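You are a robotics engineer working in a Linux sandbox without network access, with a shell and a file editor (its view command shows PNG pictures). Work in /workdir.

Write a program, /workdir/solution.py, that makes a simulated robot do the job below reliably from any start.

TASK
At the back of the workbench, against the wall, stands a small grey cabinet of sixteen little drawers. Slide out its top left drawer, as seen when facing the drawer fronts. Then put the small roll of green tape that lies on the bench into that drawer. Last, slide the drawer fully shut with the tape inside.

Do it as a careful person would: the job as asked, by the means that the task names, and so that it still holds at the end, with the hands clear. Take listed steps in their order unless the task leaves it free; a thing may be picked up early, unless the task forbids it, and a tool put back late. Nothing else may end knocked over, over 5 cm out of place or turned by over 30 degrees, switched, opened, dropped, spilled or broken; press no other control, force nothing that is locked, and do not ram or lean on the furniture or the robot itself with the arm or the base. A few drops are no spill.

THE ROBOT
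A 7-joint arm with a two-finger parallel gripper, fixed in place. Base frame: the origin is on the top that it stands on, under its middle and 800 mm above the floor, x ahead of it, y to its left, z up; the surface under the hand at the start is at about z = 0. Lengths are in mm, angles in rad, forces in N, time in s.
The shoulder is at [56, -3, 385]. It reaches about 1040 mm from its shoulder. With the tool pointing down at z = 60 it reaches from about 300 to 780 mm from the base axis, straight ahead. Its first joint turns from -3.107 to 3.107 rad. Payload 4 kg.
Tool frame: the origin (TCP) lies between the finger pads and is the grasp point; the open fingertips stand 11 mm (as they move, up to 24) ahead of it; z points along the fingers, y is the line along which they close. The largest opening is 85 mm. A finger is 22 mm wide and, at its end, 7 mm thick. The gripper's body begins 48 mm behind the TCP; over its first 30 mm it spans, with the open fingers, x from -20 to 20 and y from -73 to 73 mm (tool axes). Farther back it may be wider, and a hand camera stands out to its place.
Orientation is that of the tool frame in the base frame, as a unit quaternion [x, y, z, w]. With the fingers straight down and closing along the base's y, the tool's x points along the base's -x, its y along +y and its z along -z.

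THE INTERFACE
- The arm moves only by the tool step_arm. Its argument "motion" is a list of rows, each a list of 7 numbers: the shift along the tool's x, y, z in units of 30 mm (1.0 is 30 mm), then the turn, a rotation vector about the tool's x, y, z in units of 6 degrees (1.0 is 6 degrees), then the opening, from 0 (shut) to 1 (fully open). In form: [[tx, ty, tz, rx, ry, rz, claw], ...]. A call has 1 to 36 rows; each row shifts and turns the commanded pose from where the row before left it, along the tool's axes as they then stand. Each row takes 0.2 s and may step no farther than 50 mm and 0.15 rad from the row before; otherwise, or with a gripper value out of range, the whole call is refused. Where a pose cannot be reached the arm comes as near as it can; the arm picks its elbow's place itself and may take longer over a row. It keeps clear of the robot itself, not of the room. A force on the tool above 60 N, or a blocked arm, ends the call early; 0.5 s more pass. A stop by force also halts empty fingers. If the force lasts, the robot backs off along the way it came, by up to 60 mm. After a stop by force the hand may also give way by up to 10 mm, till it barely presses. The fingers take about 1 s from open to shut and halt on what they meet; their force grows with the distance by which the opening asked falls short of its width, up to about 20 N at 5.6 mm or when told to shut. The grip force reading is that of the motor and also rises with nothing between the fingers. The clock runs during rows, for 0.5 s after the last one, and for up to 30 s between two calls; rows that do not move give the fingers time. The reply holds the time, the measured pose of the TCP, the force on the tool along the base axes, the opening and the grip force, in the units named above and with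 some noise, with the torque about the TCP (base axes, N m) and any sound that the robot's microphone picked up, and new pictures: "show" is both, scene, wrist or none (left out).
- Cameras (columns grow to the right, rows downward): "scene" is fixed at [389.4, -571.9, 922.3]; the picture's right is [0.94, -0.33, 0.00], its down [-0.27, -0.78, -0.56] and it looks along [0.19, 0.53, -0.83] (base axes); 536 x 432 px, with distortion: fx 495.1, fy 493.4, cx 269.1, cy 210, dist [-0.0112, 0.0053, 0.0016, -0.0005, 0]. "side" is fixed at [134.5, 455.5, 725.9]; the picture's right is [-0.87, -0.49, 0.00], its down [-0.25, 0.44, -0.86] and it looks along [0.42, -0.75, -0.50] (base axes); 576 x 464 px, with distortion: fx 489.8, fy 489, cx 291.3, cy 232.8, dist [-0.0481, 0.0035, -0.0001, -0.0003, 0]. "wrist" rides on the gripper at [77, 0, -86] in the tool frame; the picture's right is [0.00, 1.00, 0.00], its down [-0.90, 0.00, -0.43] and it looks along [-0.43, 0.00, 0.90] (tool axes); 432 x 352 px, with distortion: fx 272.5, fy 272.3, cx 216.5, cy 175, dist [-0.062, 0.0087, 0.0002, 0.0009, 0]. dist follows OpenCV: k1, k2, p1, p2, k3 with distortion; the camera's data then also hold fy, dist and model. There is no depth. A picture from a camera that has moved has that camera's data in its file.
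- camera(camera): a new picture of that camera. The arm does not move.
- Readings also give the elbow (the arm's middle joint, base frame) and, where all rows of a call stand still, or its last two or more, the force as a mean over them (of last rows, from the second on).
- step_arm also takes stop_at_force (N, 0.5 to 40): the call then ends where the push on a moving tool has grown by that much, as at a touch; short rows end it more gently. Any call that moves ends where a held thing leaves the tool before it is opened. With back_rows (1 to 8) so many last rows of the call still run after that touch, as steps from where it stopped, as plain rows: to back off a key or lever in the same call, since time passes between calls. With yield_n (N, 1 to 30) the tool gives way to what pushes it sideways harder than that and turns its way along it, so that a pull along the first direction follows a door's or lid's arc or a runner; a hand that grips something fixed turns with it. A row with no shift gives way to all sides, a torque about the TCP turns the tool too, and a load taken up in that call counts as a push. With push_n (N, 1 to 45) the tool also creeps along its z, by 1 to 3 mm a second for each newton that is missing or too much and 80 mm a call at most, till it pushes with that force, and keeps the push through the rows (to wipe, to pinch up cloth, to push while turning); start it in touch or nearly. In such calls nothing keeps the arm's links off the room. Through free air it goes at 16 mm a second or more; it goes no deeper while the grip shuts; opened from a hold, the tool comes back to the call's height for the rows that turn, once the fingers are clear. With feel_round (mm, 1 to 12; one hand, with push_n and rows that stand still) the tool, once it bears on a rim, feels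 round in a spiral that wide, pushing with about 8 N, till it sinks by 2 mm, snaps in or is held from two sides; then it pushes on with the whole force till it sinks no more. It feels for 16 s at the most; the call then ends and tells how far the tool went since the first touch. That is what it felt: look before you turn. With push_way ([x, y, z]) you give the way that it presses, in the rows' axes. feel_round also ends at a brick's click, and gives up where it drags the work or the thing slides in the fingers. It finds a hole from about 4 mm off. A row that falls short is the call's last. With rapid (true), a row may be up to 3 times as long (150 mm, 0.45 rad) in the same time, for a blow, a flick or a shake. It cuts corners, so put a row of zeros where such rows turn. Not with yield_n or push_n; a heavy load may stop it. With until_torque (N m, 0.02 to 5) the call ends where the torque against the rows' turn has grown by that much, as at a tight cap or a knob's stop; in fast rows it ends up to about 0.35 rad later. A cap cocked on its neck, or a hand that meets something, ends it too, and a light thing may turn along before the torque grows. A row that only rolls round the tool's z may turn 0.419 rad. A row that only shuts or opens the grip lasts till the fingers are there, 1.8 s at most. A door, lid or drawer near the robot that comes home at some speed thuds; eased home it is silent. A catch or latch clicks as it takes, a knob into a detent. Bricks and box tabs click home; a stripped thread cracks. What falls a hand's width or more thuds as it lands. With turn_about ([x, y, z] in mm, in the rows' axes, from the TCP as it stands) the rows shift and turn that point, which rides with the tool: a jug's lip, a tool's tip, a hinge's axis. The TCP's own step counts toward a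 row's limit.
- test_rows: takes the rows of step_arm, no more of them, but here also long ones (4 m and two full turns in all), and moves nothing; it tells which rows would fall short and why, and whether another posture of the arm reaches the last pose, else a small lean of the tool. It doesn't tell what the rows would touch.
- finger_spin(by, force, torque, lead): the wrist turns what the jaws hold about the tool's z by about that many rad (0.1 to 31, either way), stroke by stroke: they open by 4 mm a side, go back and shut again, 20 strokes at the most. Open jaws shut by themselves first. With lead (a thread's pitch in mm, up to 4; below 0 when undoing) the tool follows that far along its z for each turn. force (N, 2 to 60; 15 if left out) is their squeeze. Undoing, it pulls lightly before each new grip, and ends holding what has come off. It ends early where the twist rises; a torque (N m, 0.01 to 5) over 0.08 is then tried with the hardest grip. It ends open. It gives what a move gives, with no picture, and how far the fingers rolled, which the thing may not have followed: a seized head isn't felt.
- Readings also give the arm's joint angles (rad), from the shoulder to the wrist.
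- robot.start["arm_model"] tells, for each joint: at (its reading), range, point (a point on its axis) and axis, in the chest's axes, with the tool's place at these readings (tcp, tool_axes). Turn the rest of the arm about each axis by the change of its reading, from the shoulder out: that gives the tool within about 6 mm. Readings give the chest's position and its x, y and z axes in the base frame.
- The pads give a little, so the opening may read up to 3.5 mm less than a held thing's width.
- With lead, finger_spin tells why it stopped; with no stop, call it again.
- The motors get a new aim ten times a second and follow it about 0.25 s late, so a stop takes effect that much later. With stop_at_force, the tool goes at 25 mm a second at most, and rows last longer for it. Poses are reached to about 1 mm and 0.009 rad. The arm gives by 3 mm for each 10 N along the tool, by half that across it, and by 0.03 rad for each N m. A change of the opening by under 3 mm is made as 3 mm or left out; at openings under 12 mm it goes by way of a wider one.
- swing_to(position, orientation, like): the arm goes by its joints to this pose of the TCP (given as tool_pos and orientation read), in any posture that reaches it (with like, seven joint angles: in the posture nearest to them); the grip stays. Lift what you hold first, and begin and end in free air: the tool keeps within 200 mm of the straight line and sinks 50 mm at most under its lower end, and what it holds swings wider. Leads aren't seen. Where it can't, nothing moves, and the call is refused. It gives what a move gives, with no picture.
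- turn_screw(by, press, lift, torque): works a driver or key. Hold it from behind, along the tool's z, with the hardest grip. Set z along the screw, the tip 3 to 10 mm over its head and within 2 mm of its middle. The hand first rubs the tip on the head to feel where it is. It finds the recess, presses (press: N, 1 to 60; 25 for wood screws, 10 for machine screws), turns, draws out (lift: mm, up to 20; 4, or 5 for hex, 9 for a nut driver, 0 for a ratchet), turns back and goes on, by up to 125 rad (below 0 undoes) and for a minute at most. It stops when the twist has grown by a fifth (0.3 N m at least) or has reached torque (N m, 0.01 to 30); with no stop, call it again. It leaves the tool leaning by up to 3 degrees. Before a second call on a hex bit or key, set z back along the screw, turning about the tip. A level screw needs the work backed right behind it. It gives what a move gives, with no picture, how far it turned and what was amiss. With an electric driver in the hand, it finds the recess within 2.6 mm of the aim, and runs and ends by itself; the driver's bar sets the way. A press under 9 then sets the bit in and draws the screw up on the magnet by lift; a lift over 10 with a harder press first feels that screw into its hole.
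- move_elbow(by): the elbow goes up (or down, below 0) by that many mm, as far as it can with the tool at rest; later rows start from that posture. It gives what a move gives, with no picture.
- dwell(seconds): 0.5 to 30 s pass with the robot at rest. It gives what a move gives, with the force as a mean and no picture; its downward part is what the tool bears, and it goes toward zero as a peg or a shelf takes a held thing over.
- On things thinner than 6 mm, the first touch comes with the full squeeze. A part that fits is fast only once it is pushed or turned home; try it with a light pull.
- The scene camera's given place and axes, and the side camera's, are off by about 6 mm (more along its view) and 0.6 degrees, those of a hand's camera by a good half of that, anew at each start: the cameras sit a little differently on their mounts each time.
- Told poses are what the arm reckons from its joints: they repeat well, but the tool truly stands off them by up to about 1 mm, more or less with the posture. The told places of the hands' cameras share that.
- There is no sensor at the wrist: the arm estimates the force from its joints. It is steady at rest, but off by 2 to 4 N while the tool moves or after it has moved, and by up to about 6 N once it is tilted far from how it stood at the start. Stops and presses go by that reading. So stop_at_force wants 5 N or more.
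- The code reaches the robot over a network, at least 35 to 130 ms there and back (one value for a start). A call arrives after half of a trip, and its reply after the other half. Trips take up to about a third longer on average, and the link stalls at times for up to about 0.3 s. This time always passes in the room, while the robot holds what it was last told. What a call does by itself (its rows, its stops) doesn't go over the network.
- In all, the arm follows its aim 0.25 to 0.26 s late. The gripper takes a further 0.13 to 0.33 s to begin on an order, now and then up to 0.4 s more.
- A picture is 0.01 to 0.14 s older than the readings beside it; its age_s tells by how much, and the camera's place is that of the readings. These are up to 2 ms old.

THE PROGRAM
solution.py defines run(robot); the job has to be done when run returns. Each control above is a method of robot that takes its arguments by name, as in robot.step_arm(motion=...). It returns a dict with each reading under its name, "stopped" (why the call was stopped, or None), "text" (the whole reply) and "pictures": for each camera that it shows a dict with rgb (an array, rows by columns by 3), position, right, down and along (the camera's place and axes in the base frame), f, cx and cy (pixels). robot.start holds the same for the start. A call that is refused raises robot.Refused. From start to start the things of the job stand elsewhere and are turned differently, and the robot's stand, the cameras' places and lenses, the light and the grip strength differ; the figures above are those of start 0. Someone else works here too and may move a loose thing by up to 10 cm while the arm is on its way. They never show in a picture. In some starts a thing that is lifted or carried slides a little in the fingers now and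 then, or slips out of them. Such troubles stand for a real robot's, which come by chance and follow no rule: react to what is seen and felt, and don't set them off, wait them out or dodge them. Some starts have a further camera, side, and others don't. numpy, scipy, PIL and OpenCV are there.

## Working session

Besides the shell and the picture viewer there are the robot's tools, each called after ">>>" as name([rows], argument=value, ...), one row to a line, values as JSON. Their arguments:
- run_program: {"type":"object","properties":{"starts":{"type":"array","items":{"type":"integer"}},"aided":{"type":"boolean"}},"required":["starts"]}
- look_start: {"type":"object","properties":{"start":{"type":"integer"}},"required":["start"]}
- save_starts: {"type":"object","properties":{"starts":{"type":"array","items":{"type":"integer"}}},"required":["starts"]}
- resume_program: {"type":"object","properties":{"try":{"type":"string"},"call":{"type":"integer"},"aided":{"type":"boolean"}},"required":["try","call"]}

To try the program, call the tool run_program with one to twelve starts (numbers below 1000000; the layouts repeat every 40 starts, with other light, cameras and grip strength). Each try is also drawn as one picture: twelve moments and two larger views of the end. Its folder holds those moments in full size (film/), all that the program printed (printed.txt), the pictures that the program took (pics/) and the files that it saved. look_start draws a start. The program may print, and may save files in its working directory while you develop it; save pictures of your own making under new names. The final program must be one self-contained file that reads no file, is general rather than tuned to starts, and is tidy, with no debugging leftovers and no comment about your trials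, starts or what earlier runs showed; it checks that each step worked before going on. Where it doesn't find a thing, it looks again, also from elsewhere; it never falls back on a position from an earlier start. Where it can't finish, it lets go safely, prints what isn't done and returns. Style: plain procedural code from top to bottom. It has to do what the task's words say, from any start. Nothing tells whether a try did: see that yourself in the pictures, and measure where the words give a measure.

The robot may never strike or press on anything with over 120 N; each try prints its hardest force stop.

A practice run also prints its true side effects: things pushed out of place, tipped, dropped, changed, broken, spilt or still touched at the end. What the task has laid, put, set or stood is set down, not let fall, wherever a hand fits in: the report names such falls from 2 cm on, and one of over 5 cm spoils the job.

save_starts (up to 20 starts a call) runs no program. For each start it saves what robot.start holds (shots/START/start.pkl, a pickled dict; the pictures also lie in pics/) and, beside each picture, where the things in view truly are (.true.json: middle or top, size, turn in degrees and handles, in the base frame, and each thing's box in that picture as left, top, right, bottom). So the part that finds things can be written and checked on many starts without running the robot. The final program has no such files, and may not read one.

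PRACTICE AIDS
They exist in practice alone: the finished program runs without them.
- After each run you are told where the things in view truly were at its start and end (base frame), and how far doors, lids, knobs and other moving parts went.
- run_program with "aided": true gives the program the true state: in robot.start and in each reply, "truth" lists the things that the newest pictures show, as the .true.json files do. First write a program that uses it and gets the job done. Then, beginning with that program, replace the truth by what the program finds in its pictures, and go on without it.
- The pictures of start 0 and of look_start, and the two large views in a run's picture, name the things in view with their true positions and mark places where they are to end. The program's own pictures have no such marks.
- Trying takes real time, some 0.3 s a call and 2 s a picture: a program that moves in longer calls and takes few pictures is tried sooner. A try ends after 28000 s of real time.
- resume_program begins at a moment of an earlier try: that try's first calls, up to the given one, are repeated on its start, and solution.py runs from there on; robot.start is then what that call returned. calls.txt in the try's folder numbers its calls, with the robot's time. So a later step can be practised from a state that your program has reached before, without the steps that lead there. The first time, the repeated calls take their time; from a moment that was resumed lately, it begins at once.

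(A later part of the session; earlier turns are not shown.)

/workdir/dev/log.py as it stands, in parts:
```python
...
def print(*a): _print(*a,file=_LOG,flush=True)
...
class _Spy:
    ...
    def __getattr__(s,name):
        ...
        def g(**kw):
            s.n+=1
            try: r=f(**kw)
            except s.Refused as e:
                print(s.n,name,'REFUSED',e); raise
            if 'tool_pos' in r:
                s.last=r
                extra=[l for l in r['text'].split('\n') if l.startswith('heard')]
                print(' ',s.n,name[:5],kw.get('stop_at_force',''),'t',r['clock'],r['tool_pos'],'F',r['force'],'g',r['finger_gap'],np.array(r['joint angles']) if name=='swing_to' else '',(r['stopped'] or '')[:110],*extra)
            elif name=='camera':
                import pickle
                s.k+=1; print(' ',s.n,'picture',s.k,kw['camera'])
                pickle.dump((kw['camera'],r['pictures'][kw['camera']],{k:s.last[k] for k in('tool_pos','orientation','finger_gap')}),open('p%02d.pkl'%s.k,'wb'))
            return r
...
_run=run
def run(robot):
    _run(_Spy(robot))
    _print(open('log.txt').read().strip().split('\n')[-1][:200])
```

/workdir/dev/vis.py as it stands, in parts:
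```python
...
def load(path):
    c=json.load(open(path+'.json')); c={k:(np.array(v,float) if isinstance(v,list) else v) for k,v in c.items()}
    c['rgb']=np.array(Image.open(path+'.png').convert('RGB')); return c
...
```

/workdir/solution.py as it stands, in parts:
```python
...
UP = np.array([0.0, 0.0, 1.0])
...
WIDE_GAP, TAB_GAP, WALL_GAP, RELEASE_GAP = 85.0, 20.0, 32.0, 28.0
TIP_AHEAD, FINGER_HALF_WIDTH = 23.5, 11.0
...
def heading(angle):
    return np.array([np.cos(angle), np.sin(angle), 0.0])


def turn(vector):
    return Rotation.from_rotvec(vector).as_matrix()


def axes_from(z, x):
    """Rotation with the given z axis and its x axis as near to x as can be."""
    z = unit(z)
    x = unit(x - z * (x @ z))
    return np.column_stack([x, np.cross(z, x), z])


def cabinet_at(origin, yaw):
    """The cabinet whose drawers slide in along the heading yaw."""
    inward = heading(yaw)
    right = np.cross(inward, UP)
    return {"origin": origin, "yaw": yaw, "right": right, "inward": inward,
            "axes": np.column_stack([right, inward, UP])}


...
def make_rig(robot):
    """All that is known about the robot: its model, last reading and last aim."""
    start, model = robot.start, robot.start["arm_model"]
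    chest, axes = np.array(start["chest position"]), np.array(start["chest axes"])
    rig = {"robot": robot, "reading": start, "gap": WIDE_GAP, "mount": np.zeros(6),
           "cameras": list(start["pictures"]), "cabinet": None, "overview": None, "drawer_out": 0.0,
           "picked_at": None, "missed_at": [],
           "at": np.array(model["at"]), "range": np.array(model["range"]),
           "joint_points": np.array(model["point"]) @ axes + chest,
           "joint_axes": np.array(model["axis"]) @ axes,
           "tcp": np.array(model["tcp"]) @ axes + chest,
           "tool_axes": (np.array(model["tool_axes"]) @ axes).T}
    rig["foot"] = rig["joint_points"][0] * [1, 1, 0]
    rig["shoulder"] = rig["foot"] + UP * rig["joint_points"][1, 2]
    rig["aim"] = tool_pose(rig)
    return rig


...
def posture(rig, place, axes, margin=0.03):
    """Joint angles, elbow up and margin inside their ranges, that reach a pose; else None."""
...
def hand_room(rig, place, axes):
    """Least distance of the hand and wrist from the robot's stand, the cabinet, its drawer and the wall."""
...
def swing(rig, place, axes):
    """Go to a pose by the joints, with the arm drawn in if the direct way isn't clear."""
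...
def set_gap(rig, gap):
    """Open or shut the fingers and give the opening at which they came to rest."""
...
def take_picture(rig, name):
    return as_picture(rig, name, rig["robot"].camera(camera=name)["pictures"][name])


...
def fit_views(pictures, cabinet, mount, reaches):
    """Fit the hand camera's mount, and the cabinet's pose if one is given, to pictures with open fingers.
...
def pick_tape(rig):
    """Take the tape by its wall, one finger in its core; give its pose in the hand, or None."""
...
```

```bash
cd /workdir && python - <<'E'
import pickle
st=pickle.load(open('shots/32/start.pkl','rb'))
out='_S='+repr({k:st[k] for k in('arm_model','chest position','chest axes')}|{'pictures':{k:0 for k in st['pictures']}})+'''
def _rig(robot):
    robot.start={**robot.start,**_S}
    rig=make_rig(robot); c=cabinet_at(np.zeros(3),np.radians(135)); c['origin']=c['right']*524.4+439*c['inward']
    rig.update(cabinet=c,drawer_out=125.)
    return rig
'''
open('dev/rig32.py','w').write(out)
open('dev/t32.py','w').write('''
def run(robot):
    rig=_rig(robot)
    set_gap(rig,WIDE_GAP); rig["mount"] = fit_views([take_picture(rig,'wrist')], None, np.zeros(6), [25, 8, 3])[1]
    print(rig['mount'])
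    pick_tape(rig); print('end')
''')
E
sed -i 's/\[:110\]/[:200]/' dev/log.py; cat src/*.py dev/rig32.py dev/t32.py dev/log.py > solution.py
```

```text
(no output)
```

>>> resume_program(try="019_start32", call=18, aided=true)

```text
start 32: the program ran to its end; ended at 145 s after 69 calls; force stops 0; side effects: none; picture: runs/021_start32/film.png
truly, at the start (base frame, mm): top left small parts cabinet drawer middle [8.0, 734.0, 248.0], slid to 0.0 (shut 0.0, open 125.0); insulating tape middle [132.0, 223.0, 10.0], turned -116.0 degrees; top left small parts cabinet drawer inside top [6.0, 735.0, 231.0], turned 45.0 degrees
truly, at the end (base frame, mm): top left small parts cabinet drawer middle [96.0, 646.0, 248.0], slid to 124.7 (shut 0.0, open 125.0); insulating tape middle [132.0, 223.0, 10.0], turned -116.0 degrees; top left small parts cabinet drawer inside top [95.0, 647.0, 231.0], turned 45.0 degrees; scuffed angle middle [-3.0, 349.0, 25.0], turned 138.0 degrees; 13 mm spanner middle [85.0, 410.0, 4.0], turned 139.0 degrees; short strap of the bolted bracket middle [-114.0, 228.0, 26.0], turned 139.0 degrees; bolted bracket middle [-122.0, 230.0, 32.0], turned 139.0 degrees; long strap of the bolted bracket middle [-123.0, 226.0, 32.0], turned 139.0 degrees; right bench drawer middle [97.0, 144.0, -114.0], slid to 0.0 (shut 0.0, open 330.0); wire brush middle [99.0, 509.0, 20.0], turned 132.0 degrees; M8 nut middle [-171.0, 281.0, 57.0], turned 139.0 degrees; paint brush middle [170.0, 552.0, 8.0], turned 137.0 degrees; M8 nut middle [-212.0, 374.0, 59.0], turned 140.0 degrees; tin of touch-up primer middle [247.0, 615.0, 14.0], turned 135.0 degrees; bare short strap middle [-164.0, 490.0, 32.0], turned 138.0 degrees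; two-nut long strap middle [-211.0, 451.0, 32.0], turned 131.0 degrees
truly, parts that move: top left small parts cabinet drawer slides from 0 (shut) to 125 (open) mm: 0 at the start, 0 to 124.8 on the way, 124.7 at the end; top second small parts cabinet drawer slides from 0 (shut) to 125 (open) mm: 0 at the start, 0 to 0 on the way, 0 at the end; second left small parts cabinet drawer slides from 0 (shut) to 125 (open) mm: 0 at the start, 0 to 0 on the way, 0 at the end; second second small parts cabinet drawer slides from 0 (shut) to 125 (open) mm: 0 at the start, 0 to 0 on the way, 0 at the end; top third small parts cabinet drawer slides from 0 (shut) to 125 (open) mm: 0 at the start, 0 to 0 on the way, 0 at the end; second third small parts cabinet drawer slides from 0 (shut) to 125 (open) mm: 0 at the start, 0 to 0 on the way, 0 at the end; third left small parts cabinet drawer slides from 0 (shut) to 125 (open) mm: 0 at the start, 0 to 0 on the way, 0 at the end; third second small parts cabinet drawer slides from 0 (shut) to 125 (open) mm: 0 at the start, 0 to 0 on the way, 0 at the end
end
```

```bash
cd /workdir && cut -c1-300 $(ls -d runs/*_start32 | tail -1)/log.txt
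```

```text
  1 step_  t 44.7 [195.2, 540.5, 262.8] F [-0.8, 1.1, -1.9] g 85.3  
  2 picture 1 wrist
[-0.63 -2.98  2.38  0.    0.   -0.  ]
  3 step_  t 45.5 [195.2, 540.5, 262.8] F [-0.7, 1.0, -1.9] g 85.3  
  4 picture 2 scene
  5 swing  t 50.8 [283.2, 183.5, 439.9] F [0.1, 1.3, -0.7] g 85.3 [ 0.7  -0.05  0.01  1.8   0.    1.39  1.26] 
  6 swing  t 53.4 [94.2, 286.7, 439.2] F [0.6, 1.2, -0.9] g 85.3 [ 1.27 -0.04 -0.17  1.8  -0.01  1.39  1.38] 
7 swing_to REFUSED it found no way there; nothing moved
  8 picture 3 wrist
9 swing_to REFUSED it found no way there; nothing moved
  10 picture 4 side
11 swing_to REFUSED it found no way there; nothing moved
  12 swing  t 56.4 [60.3, 290.2, 420.6] F [1.4, 0.6, 0.7] g 85.3 [ 1.59 -0.04  0.02  1.85  0.    1.33  2.  ] 
  13 picture 5 scene
14 swing_to REFUSED it found no way there; nothing moved
  15 picture 6 wrist
16 swing_to REFUSED it found no way there; nothing moved
  17 picture 7 side
18 swing_to REFUSED it found no way there; nothing moved
  19 swing  t 60.3 [297.1, 166.0, 419.8] F [-0.6, 0.0, 0.2] g 85.3 [ 0.61 -0.04  0.01  1.85  0.    1.32  2.01] 
  20 picture 8 scene
21 swing_to REFUSED it found no way there; nothing moved
  22 picture 9 wrist
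  23 picture 10 side
24 swing_to REFUSED it found no way there; nothing moved
  25 swing  t 63.9 [332.2, -99.8, 420.6] F [0.3, 2.7, 0.9] g 85.3 [-0.3  -0.04  0.05  1.85  0.    1.33  2.  ] 
  26 picture 11 scene
  27 swing  t 67.1 [320.0, 158.6, 271.6] F [0.1, 1.7, -0.1] g 85.3 [ 0.55  0.19 -0.01  2.15  0.02  0.81  1.67] 
28 swing_to REFUSED it found no way there; nothing moved
  29 picture 12 wrist
  30 picture 13 side
31 swing_to REFUSED it found no way there; nothing moved
  32 swing  t 70.3 [355.3, -88.6, 306.6] F [-0.1, -0.4, 0.9] g 85.3 [-0.27  0.13  0.02  2.07  0.    0.94  1.77] 
  33 swing  t 73.2 [192.5, -277.2, 343.4] F [0.7, 0.7, -0.4] g 85.3 [-1.1   0.08  0.03  2.    0.    1.07  1.84] 
  34 swing  t 75.9 [-53.7, -278.2, 381.5] F [0.0, -0.6, 0.1] g 85.3 [-1.71  0.01  0.26  1.93 -0.    1.2   1.93] 
  35 swing  t 79.2 [-212.4, -99.0, 420.1] F [0.8, 0.0, 0.2] g 85.3 [-2.57 -0.04  0.22  1.85  0.01  1.33  2.  ] 
  36 picture 14 scene
  37 swing  t 82.2 [-51.3, -284.7, 359.1] F [0.0, 1.7, -0.1] g 85.3 [-1.78  0.05  0.17  1.97  0.    1.12  1.88] 
  38 swing  t 84.9 [200.4, -275.1, 300.1] F [-1.3, -0.4, 0.3] g 85.3 [-0.96  0.14  0.13  2.09  0.01  0.91  1.75] 
  39 swing  t 87.6 [350.3, -74.8, 245.3] F [0.0, -0.6, 1.0] g 85.3 [-0.18  0.23  0.06  2.21  0.02  0.7   1.6 ] 
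  40 swing  t 90.4 [293.6, 158.0, 198.8] F [-0.2, 0.0, 0.5] g 85.3 [0.61 0.32 0.   2.33 0.03 0.49 1.47] 
41 swing_to REFUSED it found no way there; nothing moved
  42 picture 15 wrist
  43 picture 16 side
44 swing_to REFUSED it found no way there; nothing moved
  45 swing  t 94.0 [347.9, -109.7, 300.2] F [1.4, 1.5, 1.0] g 85.3 [-0.33  0.14  0.03  2.09  0.01  0.91  1.74] 
  46 swing  t 97.2 [134.4, -281.0, 420.2] F [0.5, 0.6, -0.2] g 85.3 [-1.3  -0.04  0.02  1.85 -0.    1.33  2.01] 
  47 picture 17 scene
  48 swing  t 100.5 [346.0, -117.7, 318.4] F [-0.8, 0.4, 0.1] g 85.3 [-0.44  0.12 -0.06  2.04  0.01  0.98  1.78] 
  49 swing  t 103.6 [314.1, 148.5, 228.5] F [0.5, 0.6, -0.4] g 85.3 [ 0.52  0.26 -0.    2.25  0.    0.64  1.59] 
50 swing_to REFUSED it found no way there; nothing moved
  51 picture 18 wrist
  52 picture 19 side
53 swing_to REFUSED it found no way there; nothing moved
  54 swing  t 106.6 [356.1, -79.1, 286.7] F [2.2, 2.0, -0.2] g 85.3 [-0.27  0.16  0.    2.11 -0.01  0.87  1.74] 
  55 swing  t 109.3 [213.2, -265.5, 351.8] F [2.6, -0.2, 0.1] g 85.3 [-0.93  0.06  0.13  1.99 -0.01  1.1   1.88] 
  56 swing  t 111.9 [-15.7, -280.5, 420.6] F [1.7, 0.3, 0.8] g 85.3 [-1.69 -0.04  0.15  1.85  0.    1.32  2.  ] 
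  57 picture 20 scene
  58 swing  t 115.1 [222.5, -261.5, 344.1] F [-0.3, 0.4, 0.0] g 85.3 [-0.98  0.07  0.03  2.    0.01  1.07  1.83] 
  59 swing  t 117.7 [359.7, -59.8, 271.8] F [0.8, -0.3, -0.6] g 85.3 [-0.18  0.18  0.    2.15  0.03  0.81  1.66] 
  60 swing  t 120.4 [292.9, 167.7, 209.1] F [-0.4, -0.1, -0.5] g 85.3 [ 0.6   0.3  -0.04  2.29  0.04  0.55  1.49] 
61 swing_to REFUSED it found no way there; nothing moved
  62 picture 21 wrist
  63 swing  t 123.8 [132.9, 269.4, 159.6] F [-0.1, 0.0, -0.2] g 85.3 [ 1.29  0.43 -0.01  2.37  0.02  0.34  0.64] 
  64 picture 22 wrist
resting 0.99 [131.2 221.2   9.5] [0. 0. 1.] 0.0
  65 swing  t 135.4 [136.8, 256.4, 188.8] F [0.7, 1.0, 0.2] g 85.3 [ 1.39  0.52  0.1   2.08 -0.02  0.89 -3.  ] 
  66 picture 23 wrist
resting 0.94 [132.8 221.    9.5] [ 0. -0.  1.] -0.0
  67 step_  t 137.4 [136.9, 256.4, 188.8] F [0.3, 0.9, 1.3] g 0.0  
  68 step_ 10 t 142.5 [134.2, 225.3, 86.8] F [1.2, -0.2, 0.3] g 0.0  
  69 step_  t 144.7 [138.2, 256.3, 189.5] F [0.2, 0.9, -1.3] g 0.0  
end
```

```bash
cd /workdir && cat > dev/t32.py <<'E'

def run(robot):
    import pickle
    rig=_rig(robot)
    swing(rig,np.array([380.,0,220]),axes_from(-UP,heading(1.5)))
    rng=np.random.default_rng(0); out=[]
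    def row(a,b): return np.r_[a[1].T@(b[0]-a[0])/30,Rotation.from_matrix(a[1].T@b[1]).as_rotvec()/np.radians(6),0].tolist()
    set_gap(rig,0)
    while len(out)<500:
        lean=np.radians(rng.choice([0,10,20,30,45,55,65,75])); way=heading(rng.uniform(-.5,.5)); roll=np.radians(rng.choice([0,0,0,90,-90,180]) if lean<0.9 else 0)
        axes=axes_from(-UP,-way)@turn([0,lean,0])@turn([0,0,roll])
        p=np.array([rng.uniform(70,220),rng.uniform(-100,100),10])-TIP_AHEAD*axes[:,2]
        r=hand_room(rig,p,axes)
        if not -12<r<30 or posture(rig,p,axes) is None: continue
        mid=(p+[120,0,60],axes)
        t=robot.test_rows(motion=[row(rig['aim'],mid),row(mid,(p,axes))])
        out.append((p,axes,np.degrees(lean),np.degrees(roll),r,{k:v for k,v in t.items() if k not in('pictures','truth')}))
    pickle.dump(out,open('probe.pkl','wb')); print('end')
E
cat src/*.py dev/rig32.py dev/t32.py > solution.py
```

```text
(no output)
```

>>> resume_program(try="019_start32", call=18, aided=true)

```text
start 32: the program ran to its end; ended at 108 s after 504 calls; force stops 0; side effects: none; picture: runs/022_start32/film.png
truly, at the start (base frame, mm): top left small parts cabinet drawer middle [8.0, 734.0, 248.0], slid to 0.0 (shut 0.0, open 125.0); insulating tape middle [132.0, 223.0, 10.0], turned -116.0 degrees; top left small parts cabinet drawer inside top [6.0, 735.0, 231.0], turned 45.0 degrees
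truly, at the end (base frame, mm): top left small parts cabinet drawer middle [96.0, 646.0, 248.0], slid to 124.7 (shut 0.0, open 125.0); insulating tape middle [132.0, 223.0, 10.0], turned -116.0 degrees; top left small parts cabinet drawer inside top [95.0, 647.0, 231.0], turned 45.0 degrees
truly, parts that move: top left small parts cabinet drawer slides from 0 (shut) to 125 (open) mm: 0 at the start, 0 to 124.7 on the way, 124.7 at the end; second left small parts cabinet drawer slides from 0 (shut) to 125 (open) mm: 0 at the start, 0 to 0 on the way, 0 at the end; top second small parts cabinet drawer slides from 0 (shut) to 125 (open) mm: 0 at the start, 0 to 0 on the way, 0 at the end; second second small parts cabinet drawer slides from 0 (shut) to 125 (open) mm: 0 at the start, 0 to 0 on the way, 0 at the end; third left small parts cabinet drawer slides from 0 (shut) to 125 (open) mm: 0 at the start, 0 to 0 on the way, 0 at the end; third second small parts cabinet drawer slides from 0 (shut) to 125 (open) mm: 0 at the start, 0 to 0 on the way, 0 at the end; top third small parts cabinet drawer slides from 0 (shut) to 125 (open) mm: 0 at the start, 0 to 0 on the way, 0 at the end; second third small parts cabinet drawer slides from 0 (shut) to 125 (open) mm: 0 at the start, 0 to 0 on the way, 0 at the end
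end
```

```bash
cd /workdir && cp dev/clean2.py solution.py; python - <<'E'
import pickle,glob,re,collections
o=pickle.load(open(sorted(glob.glob('runs/*_start32/probe.pkl'))[-1],'rb'))
print(o[0][5].keys())
c=collections.Counter(re.sub(r'-?[\d.]+','#',x[5]['text']) for x in o)
for k,n in c.most_common(6): print(n,[x[5]['text'] for x in o if re.sub(r'-?[\d.]+','#',x[5]['text'])==k][0][:330])
E
```

```text
dict_keys(['stopped', 'text', 'every row is in reach'])
347 every row is in reach
117 would fall short: row 2 (row 2: the arm would meet the robot's body; short by 13.0 mm and 0.0 rad; no clear posture reaches the last pose from here)
19 would fall short: row 2 (row 2: the arm would meet the robot's body; short by 25.0 mm and 0.0 rad; another posture of the arm reaches the last pose)
10 would fall short: row 1, 2 (row 1: joint 6, 7 at its end (1 is at the shoulder); short by 22.0 mm and 0.384 rad; another posture of the arm reaches the last pose)
7 would fall short: row 2 (row 2: the arm would meet the robot's body; short by 32.0 mm and 0.0 rad; no clear posture reaches the last pose from here; it does with the tool turned by [0.087, 0.244, 0.0] rad about the base axes)
```

```bash
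cd /workdir && cat > /tmp/pr.py <<'E'
import pickle,glob,re,collections,numpy as np
o=pickle.load(open(sorted(glob.glob('runs/*_start32/probe.pkl'))[-1],'rb'))
G=collections.defaultdict(list)
for p,a,lean,roll,r,t in o:
    if 'row 1' in t['text']: continue
    G[round(lean),round(roll)].append((t['text'].startswith('every'),r,(p+23.5*a[:,2])[0]-128))
for k in sorted(G):
    g=np.array(G[k]); ok=g[g[:,0]>0]; no=g[g[:,0]==0]
    f=lambda v,h:'%6.1f'%h(v) if len(v) else '     -'
    print(k,len(g),'room: min ok',f(ok[:,1],min),'max refused',f(no[:,1],max),'| tip from plate: min ok',f(ok[:,2],min),'max refused',f(no[:,2],max))
E
python /tmp/pr.py; cmp solution.py dev/clean2.py && echo clean-in-place
```

```text
(20, -90) 10 room: min ok   18.2 max refused      - | tip from plate: min ok   63.5 max refused      -
(20, 0) 7 room: min ok   18.3 max refused      - | tip from plate: min ok   37.7 max refused      -
(20, 90) 6 room: min ok   13.3 max refused      - | tip from plate: min ok   59.0 max refused      -
(20, 180) 1 room: min ok   15.2 max refused      - | tip from plate: min ok   34.7 max refused      -
(30, -90) 7 room: min ok   -7.5 max refused      - | tip from plate: min ok   26.9 max refused      -
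(30, 0) 33 room: min ok   -2.8 max refused      - | tip from plate: min ok  -15.4 max refused      -
(30, 90) 7 room: min ok   -2.0 max refused      - | tip from plate: min ok   32.2 max refused      -
(30, 180) 7 room: min ok    5.2 max refused      - | tip from plate: min ok    0.3 max refused      -
(45, -90) 15 room: min ok  -10.1 max refused      - | tip from plate: min ok    7.4 max refused      -
(45, 0) 60 room: min ok   -5.9 max refused    6.8 | tip from plate: min ok  -37.7 max refused  -20.2
(45, 90) 10 room: min ok   -7.8 max refused      - | tip from plate: min ok    9.9 max refused      -
(45, 180) 17 room: min ok   -3.0 max refused   -1.2 | tip from plate: min ok  -33.5 max refused  -28.5
(55, 0) 119 room: min ok   -2.4 max refused   12.2 | tip from plate: min ok  -50.1 max refused  -20.6
(65, 0) 124 room: min ok    7.7 max refused   19.8 | tip from plate: min ok  -54.5 max refused  -31.0
(75, 0) 67 room: min ok   12.1 max refused   29.3 | tip from plate: min ok  -54.6 max refused  -25.8
clean-in-place
```

```bash
cd /workdir && cat src/00_head.py src/10_arm.py src/40_plan.py
```

```text
"""Put the roll of green tape into the top left drawer of the small parts cabinet.

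Lengths are in mm, forces in N. A pose is a position and a rotation matrix.
The cabinet's frame has its origin on the bench, in the plane of the drawer
fronts, under the middle of the left column; x runs to the right, y into the
cabinet and z up.
"""
from itertools import product

import cv2
import numpy as np
from scipy.ndimage import gaussian_filter1d, map_coordinates
from scipy.optimize import least_squares
from scipy.spatial.transform import Rotation

UP = np.array([0.0, 0.0, 1.0])

# The cabinet and its top left drawer.
COLUMN, ROW = 97.5, 72.5
CASE_LEFT, CASE_RIGHT, CASE_TOP, CASE_DEPTH = -53.3, 346.0, 300.0, 155.0
SHELF_HEIGHT, LID_HEIGHT, SHADOW_OFFSET = 223.7, 296.3, 3.8
TAB_HEIGHT, TAB_LENGTH = 263.0, 16.0
DRAWER_FLOOR, DRAWER_RIM, DRAWER_HALF_WIDTH, DRAWER_TRAVEL = 231.0, 291.0, 41.5, 125.0

# The roll of tape.
TAPE_RADIUS, CORE_RADIUS, TAPE_HALF_HEIGHT = 31.0, 20.7, 9.5
HELD_CENTRE = np.array([0.0, -21.5, 19.5])  # in the tool frame, when gripped by its wall
LYING = 0.75  # least upward part of its axis with which the roll counts as lying

# The hand.
WIDE_GAP, TAB_GAP, WALL_GAP, RELEASE_GAP = 85.0, 20.0, 32.0, 28.0
TIP_AHEAD, FINGER_HALF_WIDTH = 23.5, 11.0
WRIST_BEHIND, WRIST_REACH = 310.0, 726.0
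CAMERA_PLACE = np.array([76.8, 0.0, -86.6])
CAMERA_TILT = np.radians(25.5)
# Balls (x, y, z, radius) in the tool frame that cover the fingers, the cameras and the wrist.
HAND_BALLS = np.array([[0, 20, 12, 16], [0, -20, 12, 16], [0, 45, -25, 20], [0, -45, -25, 20],
                       [0, 55, -65, 18], [0, -55, -65, 18], [80, 0, -88, 22], [-45, 0, -105, 28],
                       [0, 0, -110, 42], [0, 0, -170, 45], [55, 30, -180, 24], [55, -30, -180, 24],
                       [0, 0, -240, 55], [0, 0, -310, 70]], float)
# Stretches of an open finger's outline as the hand camera sees it, in the tool frame.
FINGER_EDGES = [((10.5, 44.9, 8.5), (10.5, 48.9, 8.5)), ((11.0, 50.0, 4.0), (11.0, 50.0, 7.0)),
                ((7.0, 43.4, 11.3), (0.0, 43.4, 11.3)), ((0.0, 43.4, 11.3), (-6.0, 43.4, 11.3)),
                ((-11.0, 43.3, 5.0), (-11.0, 43.3, -8.0)), ((-11.0, 43.3, -10.0), (-11.0, 43.3, -22.0))]

# The arm. Its plate and the pole on that are boxes in the base frame.
STAND_BOXES = np.array([[[-98, -133, 70], [128, 208, 102]], [[-85, 145, 100], [-35, 195, 1200]]], float)
POLE_BEARING, POLE_BERTH = 2.2, 0.5
JOINT_EASE = np.array([0.2, 0.2, 0.2, 0.08, 0.2, 0.2, 0.2])
DRAWN_IN = np.array([-0.05, 0.0, 1.8, 0.0, 1.39])  # joints 2 to 6 with the hand high and close to the robot

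# How exactly each kind of edge is found, in pixels, and how exactly the hand's place is known.
EDGE_SCATTER = {"finger": 0.4, "outline": 0.5, "shelf": 0.7, "lid": 1.0, "upright": 1.0}
POSE_SCATTER = 0.5
LIKELY_MATCH = 0.4  # least score of a grid that is taken for the cabinet


class Unfinished(Exception):
    """A step of the job could not be done."""


# ---------------------------------------------------------------- geometry

def unit(v):
    return v / np.linalg.norm(v, axis=-1, keepdims=True)


def heading(angle):
    return np.array([np.cos(angle), np.sin(angle), 0.0])


def turn(vector):
    return Rotation.from_rotvec(vector).as_matrix()


def axes_from(z, x):
    """Rotation with the given z axis and its x axis as near to x as can be."""
    z = unit(z)
    x = unit(x - z * (x @ z))
    return np.column_stack([x, np.cross(z, x), z])


def cabinet_at(origin, yaw):
    """The cabinet whose drawers slide in along the heading yaw."""
    inward = heading(yaw)
    right = np.cross(inward, UP)
    return {"origin": origin, "yaw": yaw, "right": right, "inward": inward,
            "axes": np.column_stack([right, inward, UP])}


def from_cabinet(cabinet, points):
    return cabinet["origin"] + np.asarray(points, float) @ cabinet["axes"].T


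def to_cabinet(cabinet, points):
    return (points - cabinet["origin"]) @ cabinet["axes"]


def circle(centre, axis, radius, count):
    axes = axes_from(axis, np.eye(3)[np.argmin(abs(axis))])
    angles = np.arange(count) * 2 * np.pi / count
    return centre + radius * np.column_stack([np.cos(angles), np.sin(angles)]) @ axes[:, :2].T


def tape_rims(centre, axis, count):
    return np.vstack([circle(centre + side * TAPE_HALF_HEIGHT * axis, axis, TAPE_RADIUS, count)
                      for side in (-1, 1)])


# ---------------------------------------------------------------- the arm

def make_rig(robot):
    """All that is known about the robot: its model, last reading and last aim."""
    start, model = robot.start, robot.start["arm_model"]
    chest, axes = np.array(start["chest position"]), np.array(start["chest axes"])
    rig = {"robot": robot, "reading": start, "gap": WIDE_GAP, "mount": np.zeros(6),
           "cameras": list(start["pictures"]), "cabinet": None, "overview": None, "drawer_out": 0.0,
           "picked_at": None, "missed_at": [],
           "at": np.array(model["at"]), "range": np.array(model["range"]),
           "joint_points": np.array(model["point"]) @ axes + chest,
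           "joint_axes": np.array(model["axis"]) @ axes,
           "tcp": np.array(model["tcp"]) @ axes + chest,
           "tool_axes": (np.array(model["tool_axes"]) @ axes).T}
    rig["foot"] = rig["joint_points"][0] * [1, 1, 0]
    rig["shoulder"] = rig["foot"] + UP * rig["joint_points"][1, 2]
    rig["aim"] = tool_pose(rig)
    return rig


def tool_pose(rig):
    reading = rig["reading"]
    return np.array(reading["tool_pos"], float), Rotation.from_quat(reading["orientation"]).as_matrix()


def bearing(rig, point):
    """Heading from the arm's first joint to a point, counted so as not to pass the pole."""
    angle = np.arctan2(point[1] - rig["foot"][1], point[0] - rig["foot"][0])
    return angle if angle < POLE_BEARING else angle - 2 * np.pi


def forward(rig, joints):
    """The tool's pose at these joint angles."""
    shift, axes = np.zeros(3), np.eye(3)
    for step, point in zip(turn(rig["joint_axes"] * (joints - rig["at"])[:, None]), rig["joint_points"]):
        shift = shift + axes @ (point - step @ point)
        axes = axes @ step
    return axes @ rig["tcp"] + shift, axes @ rig["tool_axes"]


def posture(rig, place, axes, margin=0.03):
    """Joint angles, elbow up and margin inside their ranges, that reach a pose; else None."""
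    wrist = place - WRIST_BEHIND * axes[:, 2]
    if np.linalg.norm(wrist - rig["shoulder"]) > WRIST_REACH + 6:
        return None
    low, high = rig["range"][:, 0] + margin, rig["range"][:, 1] - margin
    low[5], high[0] = -0.6, POLE_BEARING - POLE_BERTH
    rest = np.clip([bearing(rig, wrist), 0.5, 0.0, 1.5, 0.0, 1.1, 0.0], low + 0.01, high - 0.01)
    pull = np.array([0.1, 0.1, 3.0, 0.1, 0.3, 0.1, 0.1])

    def misfit(joints):
        reached, turned = forward(rig, joints)
        twist = Rotation.from_matrix(axes.T @ turned).as_rotvec()
        return np.r_[reached - place, 300 * twist, pull * (joints - rest)]

    fit = least_squares(misfit, rest, bounds=(low, high), max_nfev=60, ftol=1e-4)
    return fit.x if np.linalg.norm(fit.fun[:6]) < 0.5 and abs(fit.x[2]) < 0.7 else None


def first_reachable(rig, options):
    """The first list of poses that the arm reaches with ease, else the first that it just reaches."""
    for margin in (JOINT_EASE, 0.03):
        for poses in options:
            if all(posture(rig, *pose, margin) is not None for pose in poses):
                return poses
    return None


def note(rig, reply, place, axes):
    """Keep a move's reading; tell whether the move ran to its end."""
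    rig["reading"] = reply
    reached = tool_pose(rig)
    arrived = not reply["stopped"] and np.linalg.norm(reached[0] - place) < 6
    rig["aim"] = (place, axes) if arrived else reached
    return arrived


def move(rig, place, axes=None, step=30.0, force=None):
    """Go straight to a pose; with force, stop at a touch. Tell whether the tool got there."""
    start, start_axes = rig["aim"]
    axes = start_axes if axes is None else axes
    twist = Rotation.from_matrix(start_axes.T @ axes).as_rotvec()
    count = max(1, np.linalg.norm(place - start) / step, np.linalg.norm(twist) / 0.1)
    count = int(min(36, np.ceil(count)))
    rows = []
    for i in range(count):
        shift = (start_axes @ turn(twist * i / count)).T @ (place - start)
        rows.append(np.r_[shift / count / 30, twist / count / np.radians(6), rig["gap"] / WIDE_GAP].tolist())
    stop = {"stop_at_force": force} if force else {}
    return note(rig, rig["robot"].step_arm(motion=rows, **stop), place, axes)


def box_distance(points, boxes):
    return np.min([np.linalg.norm(points - np.clip(points, *box), axis=1) for box in boxes], 0)


def hand_room(rig, place, axes):
    """Least distance of the hand and wrist from the robot's stand, the cabinet, its drawer and the wall."""
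    points = place + HAND_BALLS[:, :3] @ axes.T
    distance = box_distance(points, STAND_BOXES)
    if rig["cabinet"] is not None:
        case = [[CASE_LEFT, -TAB_LENGTH, 0], [CASE_RIGHT, CASE_DEPTH, CASE_TOP]]
        drawer = [[-COLUMN / 2, -TAB_LENGTH - rig["drawer_out"], DRAWER_FLOOR], [COLUMN / 2, 0, DRAWER_RIM]]
        wall = [[-np.inf, CASE_DEPTH, -np.inf], [np.inf, np.inf, np.inf]]
        distance = np.minimum(distance, box_distance(to_cabinet(rig["cabinet"], points), [case, drawer, wall]))
    return (distance - HAND_BALLS[:, 3]).min()


def swing(rig, place, axes):
    """Go to a pose by the joints, with the arm drawn in if the direct way isn't clear."""
    goal = posture(rig, place, axes)
    if goal is None:
        return False
    start = np.array(rig["reading"]["joint angles"])
    direct = [forward(rig, joints) for joints in np.linspace(start, goal, 40)]
    rooms, heights = [hand_room(rig, *pose) for pose in direct], [pose[0][2] for pose in direct]
    way = [start, goal]
    if min(rooms) < min(25, rooms[0] - 3, rooms[-1] - 3) or min(heights) < min(heights[0], heights[-1], 250) - 25:
        way[1:1] = [np.r_[joints[0], DRAWN_IN, joints[6]] for joints in (start, goal)]
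    hops = [joints for a, b in zip(way, way[1:]) for joints in np.linspace(a, b, int(abs(b[0] - a[0])) + 2)[1:]]
    poses = [forward(rig, joints) for joints in hops[:-1]] + [(place, axes)]
    for joints, pose in zip(hops, poses):
        try:
            reply = rig["robot"].swing_to(position=pose[0].tolist(), like=joints.tolist(),
                                          orientation=Rotation.from_matrix(pose[1]).as_quat().tolist())
        except rig["robot"].Refused:
            return False
        if not note(rig, reply, *pose):
            return False
    return True


def set_gap(rig, gap):
    """Open or shut the fingers and give the opening at which they came to rest."""
    rig["gap"] = gap
    for _ in range(3):
        before = rig["reading"]["finger_gap"]
        rig["reading"] = rig["robot"].step_arm(motion=[[0, 0, 0, 0, 0, 0, gap / WIDE_GAP]])
        now = rig["reading"]["finger_gap"]
        if abs(now - gap) < 1.5 or abs(now - before) < 0.5:
            break
    return now


def holding(rig):
    """Whether the fingers are shut on something as thick as the tape's wall."""
    return rig["gap"] == 0 and rig["reading"]["finger_gap"] > 7


def rise(rig):
    """Draw a low hand back along its fingers, up over the things on the bench."""
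    place, axes = rig["aim"]
    return place[2] > 140 or move(rig, place - (160 - place[2]) * axes[:, 2])


def viewing_pose(eye, target):
    """Tool pose that sets the hand camera at eye, under the hand and looking at target."""
    axes = axes_from(target - eye, -UP) @ turn([0, CAMERA_TILT, 0])
    return eye - axes @ CAMERA_PLACE, axes


# ---------------------------------------------------------------- choosing poses

def survey_pose(rig, angle):
    """A view over the bench from high up and close to the robot."""
    angle = (angle + np.pi) % (2 * np.pi) - np.pi
    return viewing_pose(rig["foot"] + 330 * heading(max(angle - 1.2, -2.3)) + 500 * UP,
                        rig["foot"] + 750 * heading(angle) + 200 * UP)


def overview_pose(rig, cabinet):
    """A view of the cabinet's front and of the room to its left."""
    target = from_cabinet(cabinet, [80, 0, 215])
    eyes = [[0, -340, 370], [-120, -330, 370], [110, -340, 380], [60, -290, 440], [-240, -300, 370]]
    poses = first_reachable(rig, [[viewing_pose(from_cabinet(cabinet, eye), target)] for eye in eyes])
    return poses and poses[0]


def tab_place(cabinet, axes, out):
    """Where the TCP is when the fingertips, level with the tab, are out mm before the cabinet."""
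    lead = FINGER_HALF_WIDTH * abs(axes[:, 0] @ cabinet["inward"])
    return from_cabinet(cabinet, [0, -out - lead, TAB_HEIGHT]) - TIP_AHEAD * axes[:, 2]


def tab_axes(rig, cabinet):
    """Tool axes that pinch the tab from above and below, as square to the front as the reach allows."""
    options = []
    for skew in np.radians([0, 10, -10, 20, -20, 30, -30, 38, -38, 45]):
        axes = axes_from(heading(cabinet["yaw"] - skew), cabinet["right"])
        options.append([(tab_place(cabinet, axes, out), axes) for out in (-10, DRAWER_TRAVEL + 45, 80)])
    poses = first_reachable(rig, options)
    if poses is None:
        raise Unfinished("the drawer's tab is out of reach")
    return poses[0][1]


def looking_down_poses(rig, place):
    """Tool poses from which the hand camera shows a place on the bench, the closest first."""
    options = []
    outward = bearing(rig, place)
    for height, back, side in product([160, 380], [50, 120, 220], np.radians([90, 45, 0, -45, -90, 150, -150])):
        pose = (place * [1, 1, 0] + back * heading(outward + side) + 20 * heading(outward) + height * UP,
                axes_from(-UP, heading(outward + side)))
        if hand_room(rig, *pose) > 25:
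            options.append([pose])
    return options


def missed_near(rig, place, distance):
    """Whether a grip has failed within that distance of a place on the bench."""
    return any(np.linalg.norm((place - missed)[:2]) < distance for missed in rig["missed_at"])


def picking_poses(rig, centre, axis):
    """Tool poses that grip the tape by its wall, hover just over it and hold it lifted.

    Where there is no room for an upright hand it leans away from the roll's middle,
    so that the roll tips up off the bench as it is gripped.
    """
    if axis[2] < LYING:
        return None
    options = []
    sides = [0, -50, 40, -100, -25, 20, -150, 80, 160, 120]
    tips = np.array([[x, y, TIP_AHEAD] for x in (-11, 11) for y in (-WALL_GAP / 2 - 7, WALL_GAP / 2 + 7)])
    for lean, side in product(np.radians([0, 7, 14, 20]), np.radians(sides)):
        square = axes_from(-axis, np.cross(UP, heading(bearing(rig, centre) + side)))
        axes = square @ turn([lean, 0, 0])
        grip = centre - HELD_CENTRE[1] * square[:, 1] - HELD_CENTRE[2] * axes[:, 2]
        grip = grip + axis * max(0, 2 - (grip + tips @ axes.T)[:, 2].min()) / axis[2]
        poses = [(grip, axes), (grip + 35 * axis, axes), (grip + 140 * unit(UP - axis - axes[:, 2]), axes)]
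        if square[2, 1] < -0.15 or missed_near(rig, grip, 15):
            continue
        if all(hand_room(rig, *pose) > 5 for pose in poses):
            options.append(poses)
    return first_reachable(rig, options)


def nudging_poses(rig, centre, axis):
    """Tool poses by which the shut fingertips come down at the tape, shift it toward open room and rise again.

    A standing roll is tipped over by its top. A lying one is drawn along by its core,
    unless the fingers have met something beside it that would be pushed along.
    """
    if axis[2] >= LYING and missed_near(rig, centre, TAPE_RADIUS + 10):
        return None
    homeward = (rig["foot"] + rig["cabinet"]["origin"]) / 2 - centre
    options = []
    for lean, side in product(np.radians([20, 45]), np.radians(sorted(range(-160, 181, 20), key=abs))):
        way = heading(np.arctan2(homeward[1], homeward[0]) + side)
        axes = axes_from(-UP, -way) @ turn([0, lean, 0])
        start, end = centre, centre + 75 * way
        if axis[2] < LYING:
            over = unit(axis * [1, 1, 0]) * np.sign(axis @ way)
            start, end = centre + 18 * UP - 35 * over, centre + 18 * UP + 15 * over
        corner, back = axes @ [-FINGER_HALF_WIDTH, 0, TIP_AHEAD], 50 * UP - 110 * axes[:, 2]
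        path = [start + back, start + 25 * UP, start, end, end + 25 * UP, end + back]
        poses = [(point - corner, axes) for point in path]
        if all(hand_room(rig, *pose) > 5 for pose in poses):
            options.append((min(30, hand_room(rig, end + 20 * UP, axes_from(-UP, way))), poses))
    return first_reachable(rig, [poses for _, poses in sorted(options, key=lambda option: -option[0])])


def finger_outline():
    """Points along the outer edges of the fingers and their links, opened to let the tape go."""
    pad = RELEASE_GAP / 2
    chains = [[(11, pad + 7.5, 23.5), (11, pad + 8, -13), (19.5, pad + 12, -16), (19.5, pad + 14, -23),
               (19.5, 20, -65), (37, 20, -75)],
              [(13.5, pad + 14, -17), (13.5, pad + 29, -22), (13.5, 66, -64), (13.5, 66, -74)]]
    edges = np.vstack([np.linspace(a, b, 8) for chain in chains for a, b in zip(chain, chain[1:])])
    return np.vstack([edges * [x, y, 1] for x in (-1, 1) for y in (-1, 1)])


def corner_distance(beside, above):
    """Signed distance from a block, given how far a point is beside its face and above its top."""
    return np.hypot(np.maximum(beside, 0), np.maximum(above, 0)) + np.minimum(np.maximum(beside, above), 0)


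def setting_poses(rig, cabinet, centre, axis):
    """Tool poses above the open drawer and with the held tape on its floor, with the most room all round.

    The tape's centre and axis are in the tool frame. The hand leans only as far as the reach demands.
    """
    fingers, rims = finger_outline(), tape_rims(centre, axis, 24)
    outline = np.vstack([fingers, rims])
    spare = np.r_[np.zeros(len(fingers)), np.full(len(rims), 2.0)]
    shoulder = to_cabinet(cabinet, rig["shoulder"])
    away = np.arctan2(-DRAWER_TRAVEL / 2 - shoulder[1], -shoulder[0])
    spots = np.mgrid[-30:30.1:1.0, -100:-40:2.0].reshape(2, -1).T
    best, best_merit = None, -18.0
    for lean in range(0, 49, 2):
        if best_merit > 7 - 0.15 * lean:
            break
        for toward, roll in product([0, -20, 20, 40] if lean else [0], [0, -12, 12, -24, 24]):
            axes = (turn(np.radians(lean) * heading(away + np.radians(toward - 90)))
                    @ axes_from(-UP, heading(np.radians(roll))))
            points = outline @ axes.T
            places = np.c_[spots, np.full(len(spots), DRAWER_FLOOR - points[:, 2].min())]
            wrists = places - WRIST_BEHIND * axes[:, 2]
            places = places[(np.linalg.norm(wrists - shoulder, axis=1) < WRIST_REACH)
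                            & (abs(places[:, 0] + axes[0] @ centre) < 20)]
            if not len(places):
                continue
            x, y, z = np.moveaxis(places[:, None] + points, 2, 0)
            inside = np.minimum(DRAWER_HALF_WIDTH - abs(x), y + DRAWER_TRAVEL - 3)
            room = np.minimum(corner_distance(inside, z - DRAWER_RIM), corner_distance(-y, z - CASE_TOP))
            merit = -np.log(np.exp(spare - room).sum(1)) - 0.15 * lean - 0.04 * abs(roll)
            if merit.max() > best_merit:
                best, best_merit = (places[merit.argmax()], axes), merit.max()
                rig["dbg"] = (room[merit.argmax()][spare == 0].min(), room[merit.argmax()][spare > 0].min(), lean, toward, roll, best[0])  # DEV
    if best is None:
        return None
    place, axes = from_cabinet(cabinet, best[0]), cabinet["axes"] @ best[1]
    for more in np.radians([0, 2, 4, 6, 9]):
        high_axes = turn(more * heading(bearing(rig, place) - np.pi / 2)) @ axes
        high = place + (axes - high_axes) @ centre + (CASE_TOP + 12 - DRAWER_FLOOR) * UP
        if np.linalg.norm(high - WRIST_BEHIND * high_axes[:, 2] - rig["shoulder"]) < WRIST_REACH:
            return (high, high_axes), (place, axes)
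    return None
```

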